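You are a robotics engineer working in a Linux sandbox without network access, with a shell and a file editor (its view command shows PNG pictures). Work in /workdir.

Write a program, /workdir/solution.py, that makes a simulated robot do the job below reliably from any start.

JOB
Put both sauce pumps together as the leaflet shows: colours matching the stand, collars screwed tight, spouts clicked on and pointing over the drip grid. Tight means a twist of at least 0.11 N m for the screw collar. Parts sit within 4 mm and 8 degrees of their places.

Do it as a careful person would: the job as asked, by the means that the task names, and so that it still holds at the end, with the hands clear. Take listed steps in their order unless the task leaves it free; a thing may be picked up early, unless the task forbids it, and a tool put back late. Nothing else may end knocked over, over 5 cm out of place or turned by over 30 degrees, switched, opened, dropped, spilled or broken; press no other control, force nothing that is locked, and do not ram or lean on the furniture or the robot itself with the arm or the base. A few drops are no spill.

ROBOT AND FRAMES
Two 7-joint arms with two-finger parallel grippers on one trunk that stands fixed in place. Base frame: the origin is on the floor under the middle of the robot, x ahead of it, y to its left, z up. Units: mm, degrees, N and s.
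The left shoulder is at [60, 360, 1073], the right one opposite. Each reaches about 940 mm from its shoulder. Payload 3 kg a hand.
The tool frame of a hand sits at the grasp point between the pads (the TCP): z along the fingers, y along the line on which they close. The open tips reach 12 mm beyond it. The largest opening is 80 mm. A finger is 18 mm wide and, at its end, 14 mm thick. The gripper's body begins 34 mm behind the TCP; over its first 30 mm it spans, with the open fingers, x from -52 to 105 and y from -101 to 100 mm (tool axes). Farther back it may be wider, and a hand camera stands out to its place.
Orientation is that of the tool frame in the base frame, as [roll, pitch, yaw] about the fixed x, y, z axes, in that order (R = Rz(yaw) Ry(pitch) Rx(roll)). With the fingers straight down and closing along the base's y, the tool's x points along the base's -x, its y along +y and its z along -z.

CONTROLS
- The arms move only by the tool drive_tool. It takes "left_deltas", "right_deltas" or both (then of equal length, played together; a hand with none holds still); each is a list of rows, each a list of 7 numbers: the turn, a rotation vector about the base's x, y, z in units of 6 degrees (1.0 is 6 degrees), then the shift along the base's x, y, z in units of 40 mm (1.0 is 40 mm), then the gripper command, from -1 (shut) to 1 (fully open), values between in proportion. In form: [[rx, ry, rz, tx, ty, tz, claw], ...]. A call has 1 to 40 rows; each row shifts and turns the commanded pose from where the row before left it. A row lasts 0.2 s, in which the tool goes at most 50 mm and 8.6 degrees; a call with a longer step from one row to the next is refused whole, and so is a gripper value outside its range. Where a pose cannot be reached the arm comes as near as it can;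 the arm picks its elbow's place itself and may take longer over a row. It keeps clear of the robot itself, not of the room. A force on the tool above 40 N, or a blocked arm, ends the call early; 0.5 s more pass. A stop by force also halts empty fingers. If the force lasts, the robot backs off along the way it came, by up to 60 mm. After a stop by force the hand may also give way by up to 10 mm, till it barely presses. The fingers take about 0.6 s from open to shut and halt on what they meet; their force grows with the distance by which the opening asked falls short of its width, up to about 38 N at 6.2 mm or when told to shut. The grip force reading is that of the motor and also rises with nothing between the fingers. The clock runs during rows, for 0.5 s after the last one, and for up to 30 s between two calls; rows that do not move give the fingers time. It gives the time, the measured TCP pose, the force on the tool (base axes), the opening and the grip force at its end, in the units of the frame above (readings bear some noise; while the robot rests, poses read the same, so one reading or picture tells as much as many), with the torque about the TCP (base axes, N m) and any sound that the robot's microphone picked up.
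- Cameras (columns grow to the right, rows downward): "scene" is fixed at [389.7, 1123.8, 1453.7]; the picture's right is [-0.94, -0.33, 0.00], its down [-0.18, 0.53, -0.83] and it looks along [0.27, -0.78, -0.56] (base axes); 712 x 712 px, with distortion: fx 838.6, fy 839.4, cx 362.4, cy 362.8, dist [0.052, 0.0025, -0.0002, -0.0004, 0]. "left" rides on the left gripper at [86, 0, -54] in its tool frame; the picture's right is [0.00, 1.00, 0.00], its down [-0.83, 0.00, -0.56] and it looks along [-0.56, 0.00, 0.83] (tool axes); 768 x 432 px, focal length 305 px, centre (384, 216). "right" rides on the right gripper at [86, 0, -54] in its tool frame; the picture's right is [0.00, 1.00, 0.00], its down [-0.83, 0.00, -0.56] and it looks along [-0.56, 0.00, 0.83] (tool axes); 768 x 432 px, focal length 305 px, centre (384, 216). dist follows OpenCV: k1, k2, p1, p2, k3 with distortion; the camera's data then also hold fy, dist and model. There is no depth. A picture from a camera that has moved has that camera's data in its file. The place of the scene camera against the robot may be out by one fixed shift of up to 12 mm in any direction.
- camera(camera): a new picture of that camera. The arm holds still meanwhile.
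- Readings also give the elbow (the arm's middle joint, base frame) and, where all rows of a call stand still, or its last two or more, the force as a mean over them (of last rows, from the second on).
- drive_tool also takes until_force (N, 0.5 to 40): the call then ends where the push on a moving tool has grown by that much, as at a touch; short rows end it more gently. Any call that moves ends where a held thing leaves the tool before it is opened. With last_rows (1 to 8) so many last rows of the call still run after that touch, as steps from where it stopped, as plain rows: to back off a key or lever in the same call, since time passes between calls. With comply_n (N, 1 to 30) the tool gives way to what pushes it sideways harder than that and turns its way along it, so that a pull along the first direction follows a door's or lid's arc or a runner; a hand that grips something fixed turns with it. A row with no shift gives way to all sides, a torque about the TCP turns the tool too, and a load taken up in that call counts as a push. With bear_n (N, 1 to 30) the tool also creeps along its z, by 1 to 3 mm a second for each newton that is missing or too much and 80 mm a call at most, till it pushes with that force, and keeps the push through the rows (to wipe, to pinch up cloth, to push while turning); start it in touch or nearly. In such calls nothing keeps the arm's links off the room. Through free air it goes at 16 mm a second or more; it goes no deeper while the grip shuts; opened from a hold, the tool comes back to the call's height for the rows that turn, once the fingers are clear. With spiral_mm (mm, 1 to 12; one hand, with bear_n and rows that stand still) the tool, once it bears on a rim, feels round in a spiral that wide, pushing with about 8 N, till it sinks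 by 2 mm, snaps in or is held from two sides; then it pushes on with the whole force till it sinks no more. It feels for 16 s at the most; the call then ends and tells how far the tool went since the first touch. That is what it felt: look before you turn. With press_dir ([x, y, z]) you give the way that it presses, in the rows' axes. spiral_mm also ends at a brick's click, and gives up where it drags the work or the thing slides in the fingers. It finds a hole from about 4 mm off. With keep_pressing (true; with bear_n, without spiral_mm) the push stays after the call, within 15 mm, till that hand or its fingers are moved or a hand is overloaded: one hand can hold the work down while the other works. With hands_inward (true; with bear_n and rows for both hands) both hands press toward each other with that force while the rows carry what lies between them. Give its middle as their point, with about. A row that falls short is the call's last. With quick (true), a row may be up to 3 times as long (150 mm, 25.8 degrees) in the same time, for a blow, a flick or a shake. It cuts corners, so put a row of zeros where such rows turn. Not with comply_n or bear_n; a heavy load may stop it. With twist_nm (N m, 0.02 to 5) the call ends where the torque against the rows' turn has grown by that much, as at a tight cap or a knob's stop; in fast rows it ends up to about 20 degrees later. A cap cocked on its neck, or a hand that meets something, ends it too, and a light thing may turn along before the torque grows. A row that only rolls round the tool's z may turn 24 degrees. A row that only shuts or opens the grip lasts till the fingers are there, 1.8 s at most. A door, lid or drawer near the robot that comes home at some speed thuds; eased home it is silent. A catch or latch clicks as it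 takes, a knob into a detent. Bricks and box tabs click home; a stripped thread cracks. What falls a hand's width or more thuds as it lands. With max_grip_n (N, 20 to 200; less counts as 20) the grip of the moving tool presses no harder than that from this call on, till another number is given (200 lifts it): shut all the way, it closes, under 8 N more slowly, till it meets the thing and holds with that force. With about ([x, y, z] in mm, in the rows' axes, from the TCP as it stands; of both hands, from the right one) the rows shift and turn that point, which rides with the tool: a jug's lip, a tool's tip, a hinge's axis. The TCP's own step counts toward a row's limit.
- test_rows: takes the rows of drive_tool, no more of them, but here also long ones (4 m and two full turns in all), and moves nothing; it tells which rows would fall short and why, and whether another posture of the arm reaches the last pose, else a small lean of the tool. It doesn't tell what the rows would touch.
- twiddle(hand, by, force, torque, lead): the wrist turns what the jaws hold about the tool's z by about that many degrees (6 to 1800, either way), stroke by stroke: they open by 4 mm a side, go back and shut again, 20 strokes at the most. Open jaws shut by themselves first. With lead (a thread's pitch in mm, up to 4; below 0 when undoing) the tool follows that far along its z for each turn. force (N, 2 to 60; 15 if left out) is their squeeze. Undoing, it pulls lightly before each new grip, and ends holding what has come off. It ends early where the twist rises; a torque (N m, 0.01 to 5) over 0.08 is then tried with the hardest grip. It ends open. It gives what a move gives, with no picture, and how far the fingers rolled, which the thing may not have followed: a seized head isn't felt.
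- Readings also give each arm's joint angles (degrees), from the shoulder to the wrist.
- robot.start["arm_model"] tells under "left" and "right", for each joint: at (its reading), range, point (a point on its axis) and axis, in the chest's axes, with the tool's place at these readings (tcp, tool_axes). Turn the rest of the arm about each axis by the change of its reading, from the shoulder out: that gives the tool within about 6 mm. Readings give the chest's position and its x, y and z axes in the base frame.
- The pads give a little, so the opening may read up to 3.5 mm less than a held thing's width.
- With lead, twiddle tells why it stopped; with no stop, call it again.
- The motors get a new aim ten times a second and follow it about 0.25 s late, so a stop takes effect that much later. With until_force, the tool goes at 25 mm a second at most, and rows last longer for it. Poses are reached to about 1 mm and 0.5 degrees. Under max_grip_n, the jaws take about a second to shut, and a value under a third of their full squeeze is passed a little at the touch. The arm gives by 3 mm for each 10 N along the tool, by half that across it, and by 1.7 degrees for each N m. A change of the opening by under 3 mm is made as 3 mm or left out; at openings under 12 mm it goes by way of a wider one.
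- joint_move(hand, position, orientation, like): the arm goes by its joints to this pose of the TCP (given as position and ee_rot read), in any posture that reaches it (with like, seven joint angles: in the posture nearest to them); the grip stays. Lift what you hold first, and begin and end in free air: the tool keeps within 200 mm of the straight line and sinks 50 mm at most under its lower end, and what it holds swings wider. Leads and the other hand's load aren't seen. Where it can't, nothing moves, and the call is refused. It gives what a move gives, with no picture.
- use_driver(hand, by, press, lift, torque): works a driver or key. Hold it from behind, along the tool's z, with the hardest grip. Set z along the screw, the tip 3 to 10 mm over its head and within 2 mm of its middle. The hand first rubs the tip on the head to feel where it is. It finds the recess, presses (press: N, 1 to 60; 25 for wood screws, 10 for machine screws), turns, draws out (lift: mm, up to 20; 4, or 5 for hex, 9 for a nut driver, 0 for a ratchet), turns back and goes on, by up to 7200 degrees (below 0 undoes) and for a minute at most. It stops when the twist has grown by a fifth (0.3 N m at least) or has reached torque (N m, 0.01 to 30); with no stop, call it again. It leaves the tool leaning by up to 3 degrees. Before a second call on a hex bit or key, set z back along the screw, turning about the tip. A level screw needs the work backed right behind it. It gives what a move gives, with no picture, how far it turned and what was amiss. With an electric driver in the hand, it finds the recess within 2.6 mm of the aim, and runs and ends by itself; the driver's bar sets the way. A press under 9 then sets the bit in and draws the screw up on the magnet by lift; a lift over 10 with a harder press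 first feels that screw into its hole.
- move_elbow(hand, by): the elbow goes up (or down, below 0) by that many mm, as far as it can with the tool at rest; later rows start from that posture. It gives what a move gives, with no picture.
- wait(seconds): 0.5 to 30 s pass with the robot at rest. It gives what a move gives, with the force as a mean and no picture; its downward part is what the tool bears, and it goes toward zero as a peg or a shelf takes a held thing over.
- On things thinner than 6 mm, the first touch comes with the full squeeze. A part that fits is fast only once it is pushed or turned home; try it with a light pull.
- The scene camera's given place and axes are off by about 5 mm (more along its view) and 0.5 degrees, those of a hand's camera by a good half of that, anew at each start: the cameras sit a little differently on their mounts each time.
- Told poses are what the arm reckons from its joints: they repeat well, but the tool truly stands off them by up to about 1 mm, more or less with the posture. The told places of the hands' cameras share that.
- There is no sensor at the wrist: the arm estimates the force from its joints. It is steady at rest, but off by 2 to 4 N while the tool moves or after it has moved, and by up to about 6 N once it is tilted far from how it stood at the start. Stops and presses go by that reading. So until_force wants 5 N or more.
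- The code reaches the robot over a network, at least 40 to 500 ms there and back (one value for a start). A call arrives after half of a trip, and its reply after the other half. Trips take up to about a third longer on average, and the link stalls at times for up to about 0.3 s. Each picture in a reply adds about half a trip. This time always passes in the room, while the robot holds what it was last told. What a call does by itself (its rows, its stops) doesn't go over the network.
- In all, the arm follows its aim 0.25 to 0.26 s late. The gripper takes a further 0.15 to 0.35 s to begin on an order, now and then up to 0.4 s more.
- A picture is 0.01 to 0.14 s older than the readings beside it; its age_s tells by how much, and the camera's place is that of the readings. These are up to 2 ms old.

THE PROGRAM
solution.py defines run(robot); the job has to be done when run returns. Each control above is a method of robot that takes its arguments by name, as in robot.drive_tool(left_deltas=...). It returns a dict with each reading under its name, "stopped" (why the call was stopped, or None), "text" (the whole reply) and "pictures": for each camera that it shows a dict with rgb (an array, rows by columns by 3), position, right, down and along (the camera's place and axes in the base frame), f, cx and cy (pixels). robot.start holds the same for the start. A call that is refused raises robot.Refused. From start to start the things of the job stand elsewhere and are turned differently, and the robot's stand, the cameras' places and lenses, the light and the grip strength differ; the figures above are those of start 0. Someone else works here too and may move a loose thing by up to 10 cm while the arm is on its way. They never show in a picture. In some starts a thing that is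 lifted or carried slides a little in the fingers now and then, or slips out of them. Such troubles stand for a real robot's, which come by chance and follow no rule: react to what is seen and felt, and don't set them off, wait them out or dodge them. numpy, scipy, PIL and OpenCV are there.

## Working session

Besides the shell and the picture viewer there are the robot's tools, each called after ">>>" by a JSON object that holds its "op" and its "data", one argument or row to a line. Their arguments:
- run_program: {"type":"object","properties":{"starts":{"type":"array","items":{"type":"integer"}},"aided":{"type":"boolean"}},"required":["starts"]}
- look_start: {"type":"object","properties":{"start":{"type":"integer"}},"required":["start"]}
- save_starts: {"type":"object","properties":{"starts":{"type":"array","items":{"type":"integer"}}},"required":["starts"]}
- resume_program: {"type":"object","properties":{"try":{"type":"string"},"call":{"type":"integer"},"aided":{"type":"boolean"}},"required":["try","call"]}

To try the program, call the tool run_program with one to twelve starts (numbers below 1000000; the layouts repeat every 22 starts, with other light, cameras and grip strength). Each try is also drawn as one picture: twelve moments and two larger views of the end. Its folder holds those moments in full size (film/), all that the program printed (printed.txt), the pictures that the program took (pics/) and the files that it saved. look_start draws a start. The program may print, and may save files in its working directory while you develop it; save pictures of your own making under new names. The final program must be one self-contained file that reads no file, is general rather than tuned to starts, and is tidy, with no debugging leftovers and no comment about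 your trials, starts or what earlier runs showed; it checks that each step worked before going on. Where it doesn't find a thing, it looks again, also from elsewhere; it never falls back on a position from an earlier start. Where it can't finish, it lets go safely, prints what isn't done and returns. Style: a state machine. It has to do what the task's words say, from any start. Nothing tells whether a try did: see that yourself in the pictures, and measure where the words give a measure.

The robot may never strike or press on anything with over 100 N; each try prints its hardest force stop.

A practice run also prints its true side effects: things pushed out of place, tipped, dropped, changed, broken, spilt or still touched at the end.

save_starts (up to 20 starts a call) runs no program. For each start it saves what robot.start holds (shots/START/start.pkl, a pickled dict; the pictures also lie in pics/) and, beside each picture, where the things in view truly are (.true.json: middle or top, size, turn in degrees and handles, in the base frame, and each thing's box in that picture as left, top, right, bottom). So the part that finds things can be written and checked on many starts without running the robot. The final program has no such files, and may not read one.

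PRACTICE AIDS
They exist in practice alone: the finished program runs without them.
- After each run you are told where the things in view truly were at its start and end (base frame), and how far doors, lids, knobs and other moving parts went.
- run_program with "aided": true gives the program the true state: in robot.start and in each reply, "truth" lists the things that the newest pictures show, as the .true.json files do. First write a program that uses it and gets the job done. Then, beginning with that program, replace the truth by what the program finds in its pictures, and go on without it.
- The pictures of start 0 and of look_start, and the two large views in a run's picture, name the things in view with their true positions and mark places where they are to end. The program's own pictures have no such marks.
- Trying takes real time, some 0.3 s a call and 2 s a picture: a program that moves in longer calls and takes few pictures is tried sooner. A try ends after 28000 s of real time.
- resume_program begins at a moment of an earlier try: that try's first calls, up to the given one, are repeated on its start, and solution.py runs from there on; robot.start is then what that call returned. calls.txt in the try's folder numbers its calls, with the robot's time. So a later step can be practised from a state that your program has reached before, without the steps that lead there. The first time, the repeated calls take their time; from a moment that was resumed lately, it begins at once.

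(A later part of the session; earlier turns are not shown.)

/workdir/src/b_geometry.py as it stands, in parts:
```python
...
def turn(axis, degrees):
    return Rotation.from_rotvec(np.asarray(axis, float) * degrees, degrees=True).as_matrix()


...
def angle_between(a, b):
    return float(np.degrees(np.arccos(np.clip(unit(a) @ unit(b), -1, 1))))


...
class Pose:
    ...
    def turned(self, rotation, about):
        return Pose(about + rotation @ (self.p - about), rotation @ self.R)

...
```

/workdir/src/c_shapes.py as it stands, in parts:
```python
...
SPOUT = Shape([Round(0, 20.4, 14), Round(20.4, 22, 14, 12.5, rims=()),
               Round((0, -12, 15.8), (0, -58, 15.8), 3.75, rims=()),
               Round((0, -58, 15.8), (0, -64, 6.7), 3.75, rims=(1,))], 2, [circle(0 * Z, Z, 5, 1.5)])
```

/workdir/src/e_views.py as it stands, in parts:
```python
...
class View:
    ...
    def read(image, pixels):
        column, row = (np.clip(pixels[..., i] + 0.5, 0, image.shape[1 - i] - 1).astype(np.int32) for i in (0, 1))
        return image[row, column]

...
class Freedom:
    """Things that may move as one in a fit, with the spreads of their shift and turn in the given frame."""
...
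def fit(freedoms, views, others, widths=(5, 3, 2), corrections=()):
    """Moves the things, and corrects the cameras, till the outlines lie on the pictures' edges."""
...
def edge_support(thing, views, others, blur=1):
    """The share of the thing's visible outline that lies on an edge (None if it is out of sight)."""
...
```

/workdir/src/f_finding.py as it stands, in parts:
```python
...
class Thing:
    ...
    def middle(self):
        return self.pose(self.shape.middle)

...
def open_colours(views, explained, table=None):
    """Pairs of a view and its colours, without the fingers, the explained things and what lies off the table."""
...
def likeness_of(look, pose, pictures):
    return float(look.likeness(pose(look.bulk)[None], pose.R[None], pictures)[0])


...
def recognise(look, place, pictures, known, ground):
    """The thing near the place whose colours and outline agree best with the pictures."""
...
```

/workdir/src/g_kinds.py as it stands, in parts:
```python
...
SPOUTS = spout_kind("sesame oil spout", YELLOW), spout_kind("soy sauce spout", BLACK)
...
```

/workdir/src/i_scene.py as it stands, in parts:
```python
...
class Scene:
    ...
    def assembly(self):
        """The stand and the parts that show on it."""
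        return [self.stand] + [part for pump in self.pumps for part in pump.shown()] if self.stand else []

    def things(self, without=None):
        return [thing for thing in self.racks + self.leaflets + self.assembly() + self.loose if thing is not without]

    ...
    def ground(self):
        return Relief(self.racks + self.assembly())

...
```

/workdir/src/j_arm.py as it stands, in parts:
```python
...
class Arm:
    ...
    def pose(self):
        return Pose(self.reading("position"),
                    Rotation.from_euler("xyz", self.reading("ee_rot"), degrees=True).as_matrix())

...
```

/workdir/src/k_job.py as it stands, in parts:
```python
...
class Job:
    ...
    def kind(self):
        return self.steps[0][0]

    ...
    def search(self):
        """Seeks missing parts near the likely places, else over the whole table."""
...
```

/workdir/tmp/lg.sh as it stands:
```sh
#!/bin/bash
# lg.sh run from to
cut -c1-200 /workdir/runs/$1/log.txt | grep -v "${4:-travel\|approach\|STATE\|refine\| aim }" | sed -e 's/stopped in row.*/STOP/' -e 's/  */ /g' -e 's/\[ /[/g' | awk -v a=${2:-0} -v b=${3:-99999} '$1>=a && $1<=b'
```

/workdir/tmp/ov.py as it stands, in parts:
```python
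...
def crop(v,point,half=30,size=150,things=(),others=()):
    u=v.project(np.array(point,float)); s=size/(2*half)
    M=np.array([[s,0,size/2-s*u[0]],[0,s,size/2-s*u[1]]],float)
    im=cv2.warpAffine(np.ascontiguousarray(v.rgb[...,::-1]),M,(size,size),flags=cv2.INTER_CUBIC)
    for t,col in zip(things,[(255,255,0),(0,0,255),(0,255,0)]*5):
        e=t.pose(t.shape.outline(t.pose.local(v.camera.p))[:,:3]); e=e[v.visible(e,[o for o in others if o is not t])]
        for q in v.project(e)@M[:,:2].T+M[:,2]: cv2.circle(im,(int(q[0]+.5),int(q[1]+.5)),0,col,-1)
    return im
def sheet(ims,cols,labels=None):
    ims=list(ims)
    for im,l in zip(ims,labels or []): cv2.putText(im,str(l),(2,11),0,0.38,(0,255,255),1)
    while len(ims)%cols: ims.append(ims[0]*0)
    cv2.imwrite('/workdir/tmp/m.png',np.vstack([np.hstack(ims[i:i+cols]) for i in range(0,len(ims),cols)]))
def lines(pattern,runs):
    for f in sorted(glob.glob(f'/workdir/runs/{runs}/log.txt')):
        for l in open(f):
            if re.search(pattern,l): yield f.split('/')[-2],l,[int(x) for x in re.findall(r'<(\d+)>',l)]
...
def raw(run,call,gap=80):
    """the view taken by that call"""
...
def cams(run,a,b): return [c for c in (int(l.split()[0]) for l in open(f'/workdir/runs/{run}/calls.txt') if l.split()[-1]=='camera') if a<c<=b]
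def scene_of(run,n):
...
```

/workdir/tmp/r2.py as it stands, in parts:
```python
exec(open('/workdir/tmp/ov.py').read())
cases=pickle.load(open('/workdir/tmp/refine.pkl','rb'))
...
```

View /workdir/tmp/m.png

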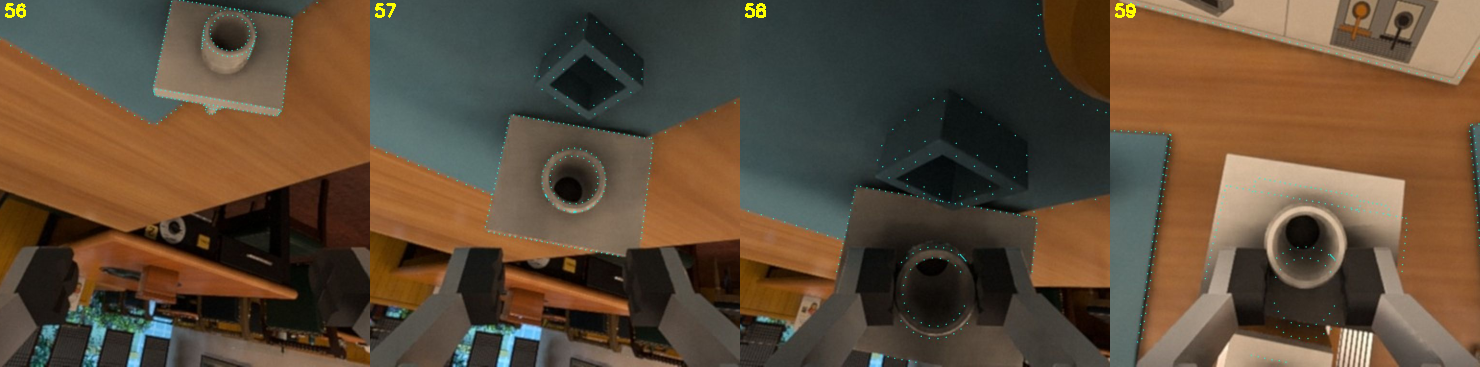

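```bash
cd /workdir && grep -n "plan soy sauce spout" runs/023_start33/log.txt | cut -c1-170; bash tmp/lg.sh 023_start33 1440 1640 "STATE\|travel\|approach\|track\|hint" | cut -c1-150 | head -64
```

```text
713:1305 #681 plan soy sauce spout@[ 685.7 -219.   759. ] T0.0 err[-1.3 -2.  -0. ] T0 left 0.29 [ 0.   0.  16.7] 20.00 20.00 False 43.00 None
729:1333 #695 plan soy sauce spout@[ 692.  -115.1  759. ] T0.0 err[ 0.   0.9 -0. ] T0 left 0.07 [ 0.   0.  15.8] 10.00 10.00 False 43.00 None
751:1378 #718 plan soy sauce spout@[ 612.1 -128.6  759. ] T0.0 err[-0.9  0.4 -0. ] T180 left 0.00 [ 0.   0.  14.4] 0.00 0.00 False 43.00 None
842:1469 #784 plan soy sauce spout@[683.8 -13.3 759. ] T0.0 err[ -1.2  -1.3 -31. ] T180 left 0.00 [ 0.   0.  14.4] 0.00 0.00 False 43.00 None
934:1556 #852 plan soy sauce spout@[683.7 -13.2 759. ] T0.0 err[ -1.3  -1.2 -31. ] T180 left 0.00 [ 0.   0.  14.4] 0.00 0.00 False 43.00 None
955:1595 #876 plan soy sauce spout@[681.9 -11.6 759. ] T180.0 err[-0.1 -0.6 -0. ] T180 left 14.02 [ 0.  -0.   8.2] 180.00 0.00 ROUGH 43.08 [629.   -8.8 770. ]
982:1665 #910 plan soy sauce spout@[635.6 -34.  759. ] T180.0 err[-0.4  0.  -0. ] T180 left 9.03 [8.9 1.4 0. ] 120.00 60.00 False 43.00 [ 655.4 -175.2  762. ]
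1012:1728 #940 plan soy sauce spout@[ 679.2 -155.5  758.6] T90.8 err[-0.8  0.5  0.6] T90 right 2.69 [7.9 1.3 3. ] 40.00 50.79 False 43.00 None
1440 #764 SETBACK the soy sauce spout did not go in
1441 #766 load soy sauce spout@[707.1 191. 968.2] T0.2 err[1.1 -1. 0.2] T180 26.60 <206>
1441 #766 lean [0.3 -0.1 -0. ] 0.76 0.72
1443 #768 load soy sauce spout@[709.9 192.6 947.6] T0.2 err[0.9 -1.4 0.6] T180 26.60 <207>
1443 #768 lean [0.2 -0.2 -0. ] 0.76 0.73
1446 #770 load soy sauce spout@[709.3 191.9 928.4] T0.3 err[1.3 -1.1 0.4] T180 26.60 <208>
1449 #772 touch [718.5 167.7 921.4] [-0.3 -1. -0.5]
1450 #773 touch [718.2 167.6 921.2] [1.3 1.5 -0.8]
1450 #773 inserted 9.43 [1.3 1.5 -0.8] STOP
1452 #774 SETBACK the soy sauce spout did not go in
1456 #777 load soy sauce spout@[683.3 -14. 876.6] T0.1 err[-0.7 -2. 0.6] T180 26.60 <209>
1461 #779 load soy sauce spout@[683.6 -14.2 790. ] T0.4 err[-1.4 -2.2 -0. ] T180 26.60 <210>
1464 #781 put down [-0.2 0.7 0.2] [0.1 -0.4 -3. ] STOP
1469 #784 plan soy sauce spout@[683.8 -13.3 759. ] T0.0 err[-1.2 -1.3 -31. ] T180 left 0.00 [0. 0. 14.4] 0.00 0.00 False 43.00 None
1473 #788 -> soy sauce spout@[683.7 -13.6 759. ] T0.0 err[-1.3 -2.6 -0. ] T180 0.75 1.00 <211>
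1475 #790 -> soy sauce spout@[683.6 -14.2 759. ] T0.0 err[-1.4 -3.2 -0. ] T180 0.67 1.00 <212>
1482 #794 closed 26.60 28
1482 #795 load soy sauce spout@[683.6 -14.6 759.4] T0.1 err[-1.4 -2.6 0.4] T180 26.60 <213>
1488 #799 load soy sauce spout@[708.3 191. 968.8] T0.1 err[1.3 -1. 0.8] T180 26.60 <214>
1488 #799 lean [0.2 0.4 -0. ] 0.77 0.70
1490 #801 load soy sauce spout@[710.1 191.8 946.3] T0.1 err[1.1 -1.2 0.3] T180 26.60 <215>
1490 #801 lean [0. -0. -0.] 0.77 0.76
1493 #803 load soy sauce spout@[711.6 191.6 928.5] T0.5 err[1.6 -1.4 0.5] T179 26.60 <216>
1496 #805 touch [719.9 164.9 921.7] [0.3 1.2 -1.4]
1499 #808 touch [718.1 164.1 921.1] [-0.2 0.3 0.3]
1499 #808 inserted 8.62 [-0.2 0.3 0.3] STOP
1500 #809 SETBACK the soy sauce spout did not go in
1502 #811 load soy sauce spout@[707.2 190.8 969.2] T0.1 err[1.2 -1.2 0.2] T180 26.60 <217>
1502 #811 lean [0.3 -0.5 -0. ] 0.76 0.73
1504 #813 load soy sauce spout@[708.4 191. 947. ] T0.6 err[1.4 -1. 0. ] T179 26.60 <218>
1504 #813 lean [0.1 -0.3 0. ] 0.79 0.75
1506 #815 load soy sauce spout@[708.3 192.1 929.4] T0.2 err[1.3 -0.9 0.4] T180 26.60 <219>
1509 #817 touch [716.7 165.6 921.6] [0.1 1. -2. ]
1512 #819 touch [716.7 166. 921. ] [0.4 -0.3 0.7]
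1512 #819 inserted 8.64 [0.4 -0.3 0.7] STOP
1513 #820 SETBACK the soy sauce spout did not go in
1514 #822 load soy sauce spout@[707.9 190.9 968.7] T0.3 err[1.9 -1.1 0.7] T180 26.60 <220>
1514 #822 lean [0.4 -0.2 0. ] 0.74 0.70
1516 #824 load soy sauce spout@[709.5 192.1 947.2] T0.2 err[1.5 -0.9 0.2] T180 26.60 <221>
1516 #824 lean [0.1 -0.2 0. ] 0.72 0.69
1519 #826 load soy sauce spout@[709.8 191. 928.1] T0.2 err[1.8 -1. 1.1] T180 26.60 <222>
1522 #828 touch [718.1 165.3 921.5] [0.6 -0.1 -2. ]
1523 #829 touch [717.9 165.7 921.4] [-0.4 -0.3 -0.7]
1523 #829 inserted 9.07 [-0.4 -0.3 -0.7] STOP
1524 #830 SETBACK the soy sauce spout did not go in
1525 #832 load soy sauce spout@[707.8 190.9 968.9] T0.2 err[1.8 -1.1 0.9] T180 26.60 <223>
1525 #832 lean [0.2 -0. -0. ] 0.78 0.74
1528 #834 load soy sauce spout@[709.8 191.5 946.7] T0.2 err[1.8 -1.5 0.7] T180 26.60 <224>
1528 #834 lean [0.3 -0. 0. ] 0.76 0.73
1530 #836 load soy sauce spout@[709.9 191.6 928.8] T0.2 err[0.9 -1.4 0.8] T180 26.60 <225>
1533 #838 touch [718.9 165.2 921.6] [-0.2 -0.1 -1.2]
1536 #841 touch [717.3 164.5 921.1] [0.7 1.3 1.4]
1536 #841 inserted 9.01 [0.7 1.3 1.4] STOP
1538 #842 SETBACK the soy sauce spout did not go in
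1542 #845 follow 0.43 0.34 0.50 [0.41, 0.42, 0.5] [-0.2 0.7 -8.2] [-1.4 -5. 1.3]
1542 #845 load soy sauce spout@[683.5 -13.6 876.6] T0.1 err[-1.5 -2.6 0.6] T180 26.60 <226>
1547 #847 follow 0.43 0.30 0.48 [0.33, 0.37, 0.43] [-0.5 0.6 -8.1] [-1.6 -5.4 0.9]
1547 #847 load soy sauce spout@[683.8 -14.4 790.2] T0.0 err[-1.2 -2.4 0.2] T180 26.60 <227>
1552 #849 put down [-0.4 0.8 0.3] [-0.3 0.6 -3.1] STOP
1556 #852 plan soy sauce spout@[683.7 -13.2 759. ] T0.0 err[-1.3 -1.2 -31. ] T180 left 0.00 [0. 0. 14.4] 0.00 0.00 False 43.00 None
1560 #856 -> soy sauce spout@[684.3 -14.5 759. ] T0.0 err[-0.7 -2.5 -0. ] T180 0.77 1.00 <228>
1562 #858 -> soy sauce spout@[683.7 -14.6 759. ] T0.0 err[-1.3 -2.6 -0. ] T180 0.62 1.00 <229>
1569 #862 closed 26.60 28
1569 #863 load soy sauce spout@[683.9 -14. 759.1] T0.5 err[-1.1 -2. 0.1] T180 26.60 <230>
```

```bash
cd /workdir && bash tmp/lg.sh 023_start33 1340 1380 "STATE\|approach\|track" | cut -c1-150; cat > tmp/f1.py <<'E'
exec(open('/workdir/tmp/ov.py').read())
run='023_start33'
import subprocess
n=int(re.search(r'<(\d+)>',[l for _,l,i in lines(r'^138\d .*-> soy',run)][0]).group(1))
sc=scene_of(run,n); part=[p for p in sc.loose if p.kind is SPOUTS[1]][0]; sc.loose.remove(part)
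vs=[raw(run,c) for c in cams(run,708,718)]; print(len(vs))
pics=open_colours(vs,sc.leaflets+sc.assembly()+sc.loose,sc.table)
for k in range(3):
    t=recognise(part.kind.look,part.middle[:2],pics,sc.things(),sc.ground())
    f=Thing(SPOUT,t.pose@Pose().turned(turn(Y,180),SPOUT.middle))
    fit([Freedom([f],[5,5,3,8,8,8])],vs,sc.things(),(5,3,2,2))
    print(angle_between(t.pose.axis,Z),t.support,t.likeness,'flip',angle_between(f.pose.axis,Z),edge_support(f,vs,sc.things()),likeness_of(part.kind.look,f.pose,pics))
sheet([crop(v,t.middle,55,300,[x]) for x in (t,f) for v in vs[:4]],4)
E
python tmp/f1.py
```

```text
1342 #697 travel left [667.7 -125.8 880.8] 865.00 [40.8 49.9 -1.7 73.3 -5.8 48.6 -142.9] 0.21 None
1344 #699 -> soy sauce spout@[691.4 -117.2 759. ] T0.0 err[-0.6 -1.2 -0. ] T0 0.88 1.00 <187>
1346 #701 -> soy sauce spout@[691.6 -117. 759. ] T0.0 err[-0.4 -1. -0. ] T0 0.84 1.00 <188>
1352 #705 closed 27.40 28
1352 #706 load soy sauce spout@[691.5 -116.9 759.2] T0.2 err[-0.5 -0.9 0.2] T0 27.40 <189>
1356 #709 SETBACK the soy sauce spout slipped out of the fingers
1360 #710 travel left [430. 650. 1030.] 865.00 [-29.4 -10.6 -8.6 137. -1.7 53.4 -6.6] 2.26 None
1363 #711 travel right [653.1 -183.6 933.9] 865.00 [14.9 21. 1.6 111.1 -0.6 48. -43.1] 0.40 None
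1367 #713 travel right [617.7 -97.5 933.9] 865.00 [24.6 20.8 0.7 111.7 -0.6 47.4 40.6] 1.80 None
1372 #715 travel right [745.4 -171.7 933.9] 865.00 [13.2 36.7 2.7 85.7 -2.1 57.8 -118.4] 1.06 None
1378 #717 travel right [691.7 -74.5 944.3] 865.00 [33.2 31.4 -12.5 95. 20.2 51.8 100.5] 1.13 None
1378 #718 found soy sauce spout@[612.1 -128.6 759. ] T0.0 err[-0.9 0.4 -0. ] T180 0.68 0.24
1378 #718 plan soy sauce spout@[612.1 -128.6 759. ] T0.0 err[-0.9 0.4 -0. ] T180 left 0.00 [0. 0. 14.4] 0.00 0.00 False 43.00 None
4
0.1899751334360874 0.6708709998971709 0.20752592732666658 flip 178.72219771253117 0.7642381012058569 0.5173248689187265
178.72876239008215 0.7644067803522017 0.5202878317050832 flip 1.0138794700972575 0.6799291656277543 0.2293248692366181
170.76390726353728 0.6216512014821881 0.3576296319608335 flip 9.408934530833115 0.5962772292251167 0.3265777804410016
```

View /workdir/tmp/m.png

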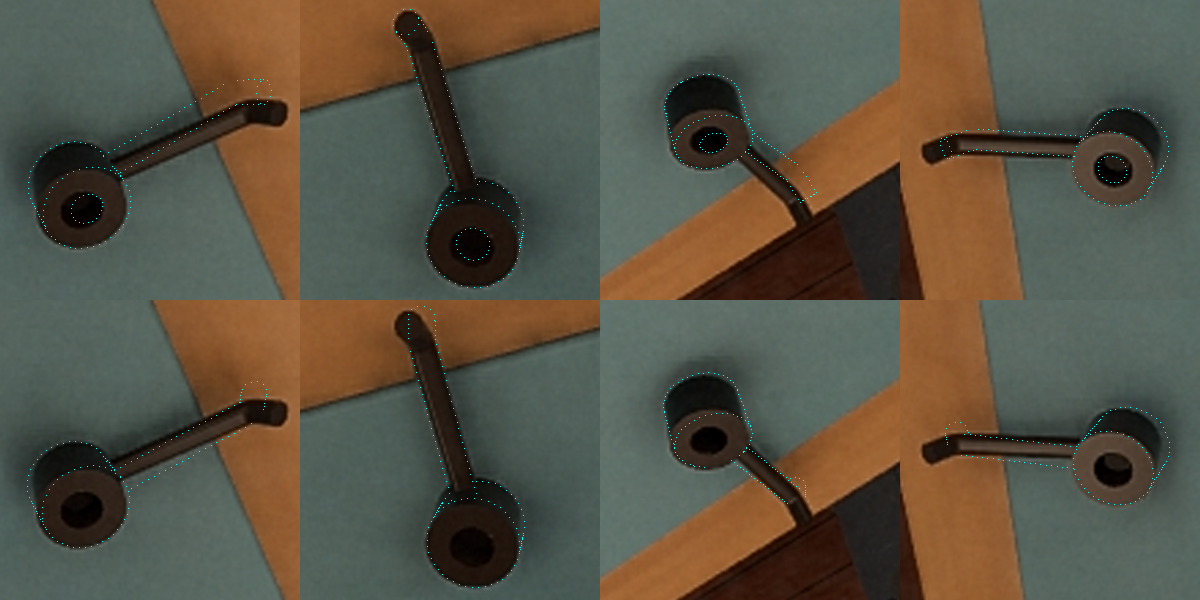

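```bash
cd /workdir && ls && wc -l src/*.py && cat build.py && cat tmp/ed.py
```

```text
build.py
dev.py
devlib.py
drops.txt
pics
runs
shots
solution.py
src
start0
tmp
    11 src/a_head.py
   226 src/b_geometry.py
    43 src/c_shapes.py
    73 src/d_kinematics.py
   222 src/e_views.py
   315 src/f_finding.py
   158 src/g_kinds.py
   225 src/h_planning.py
   353 src/i_scene.py
   135 src/j_arm.py
   416 src/k_job.py
  2177 total
import glob,sys,re
src=''.join(open(f).read() for f in sorted(glob.glob('/workdir/src/*.py')))
if 'final' in sys.argv:
    src=''.join(l for l in src.splitlines(True) if not re.match(r'\s*log\(',l))
else:
    src="import os; os.environ['OMP_NUM_THREADS']='1'; os.environ['OPENBLAS_NUM_THREADS']='1'\n"+src+open('/workdir/dev.py').read()
compile(src,'solution.py','exec'); open('/workdir/solution.py','w').write(src); print(len(src.splitlines()),'lines')
def sub(path, old, new, count=1):
    path='/workdir/'+path
    s=open(path).read()
    assert s.count(old)>=1, (path, old)
    assert count!=1 or s.count(old)==1, (path, old, s.count(old))
    open(path,'w').write(s.replace(old,new))
def between(path, start, end, new):
    path='/workdir/'+path
    s=open(path).read()
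    assert s.count(start)==1, (path, start, s.count(start))
    a=s.index(start); b=s.index(end,a+1) if end else len(s)
    open(path,'w').write(s[:a]+new+s[b:])
```

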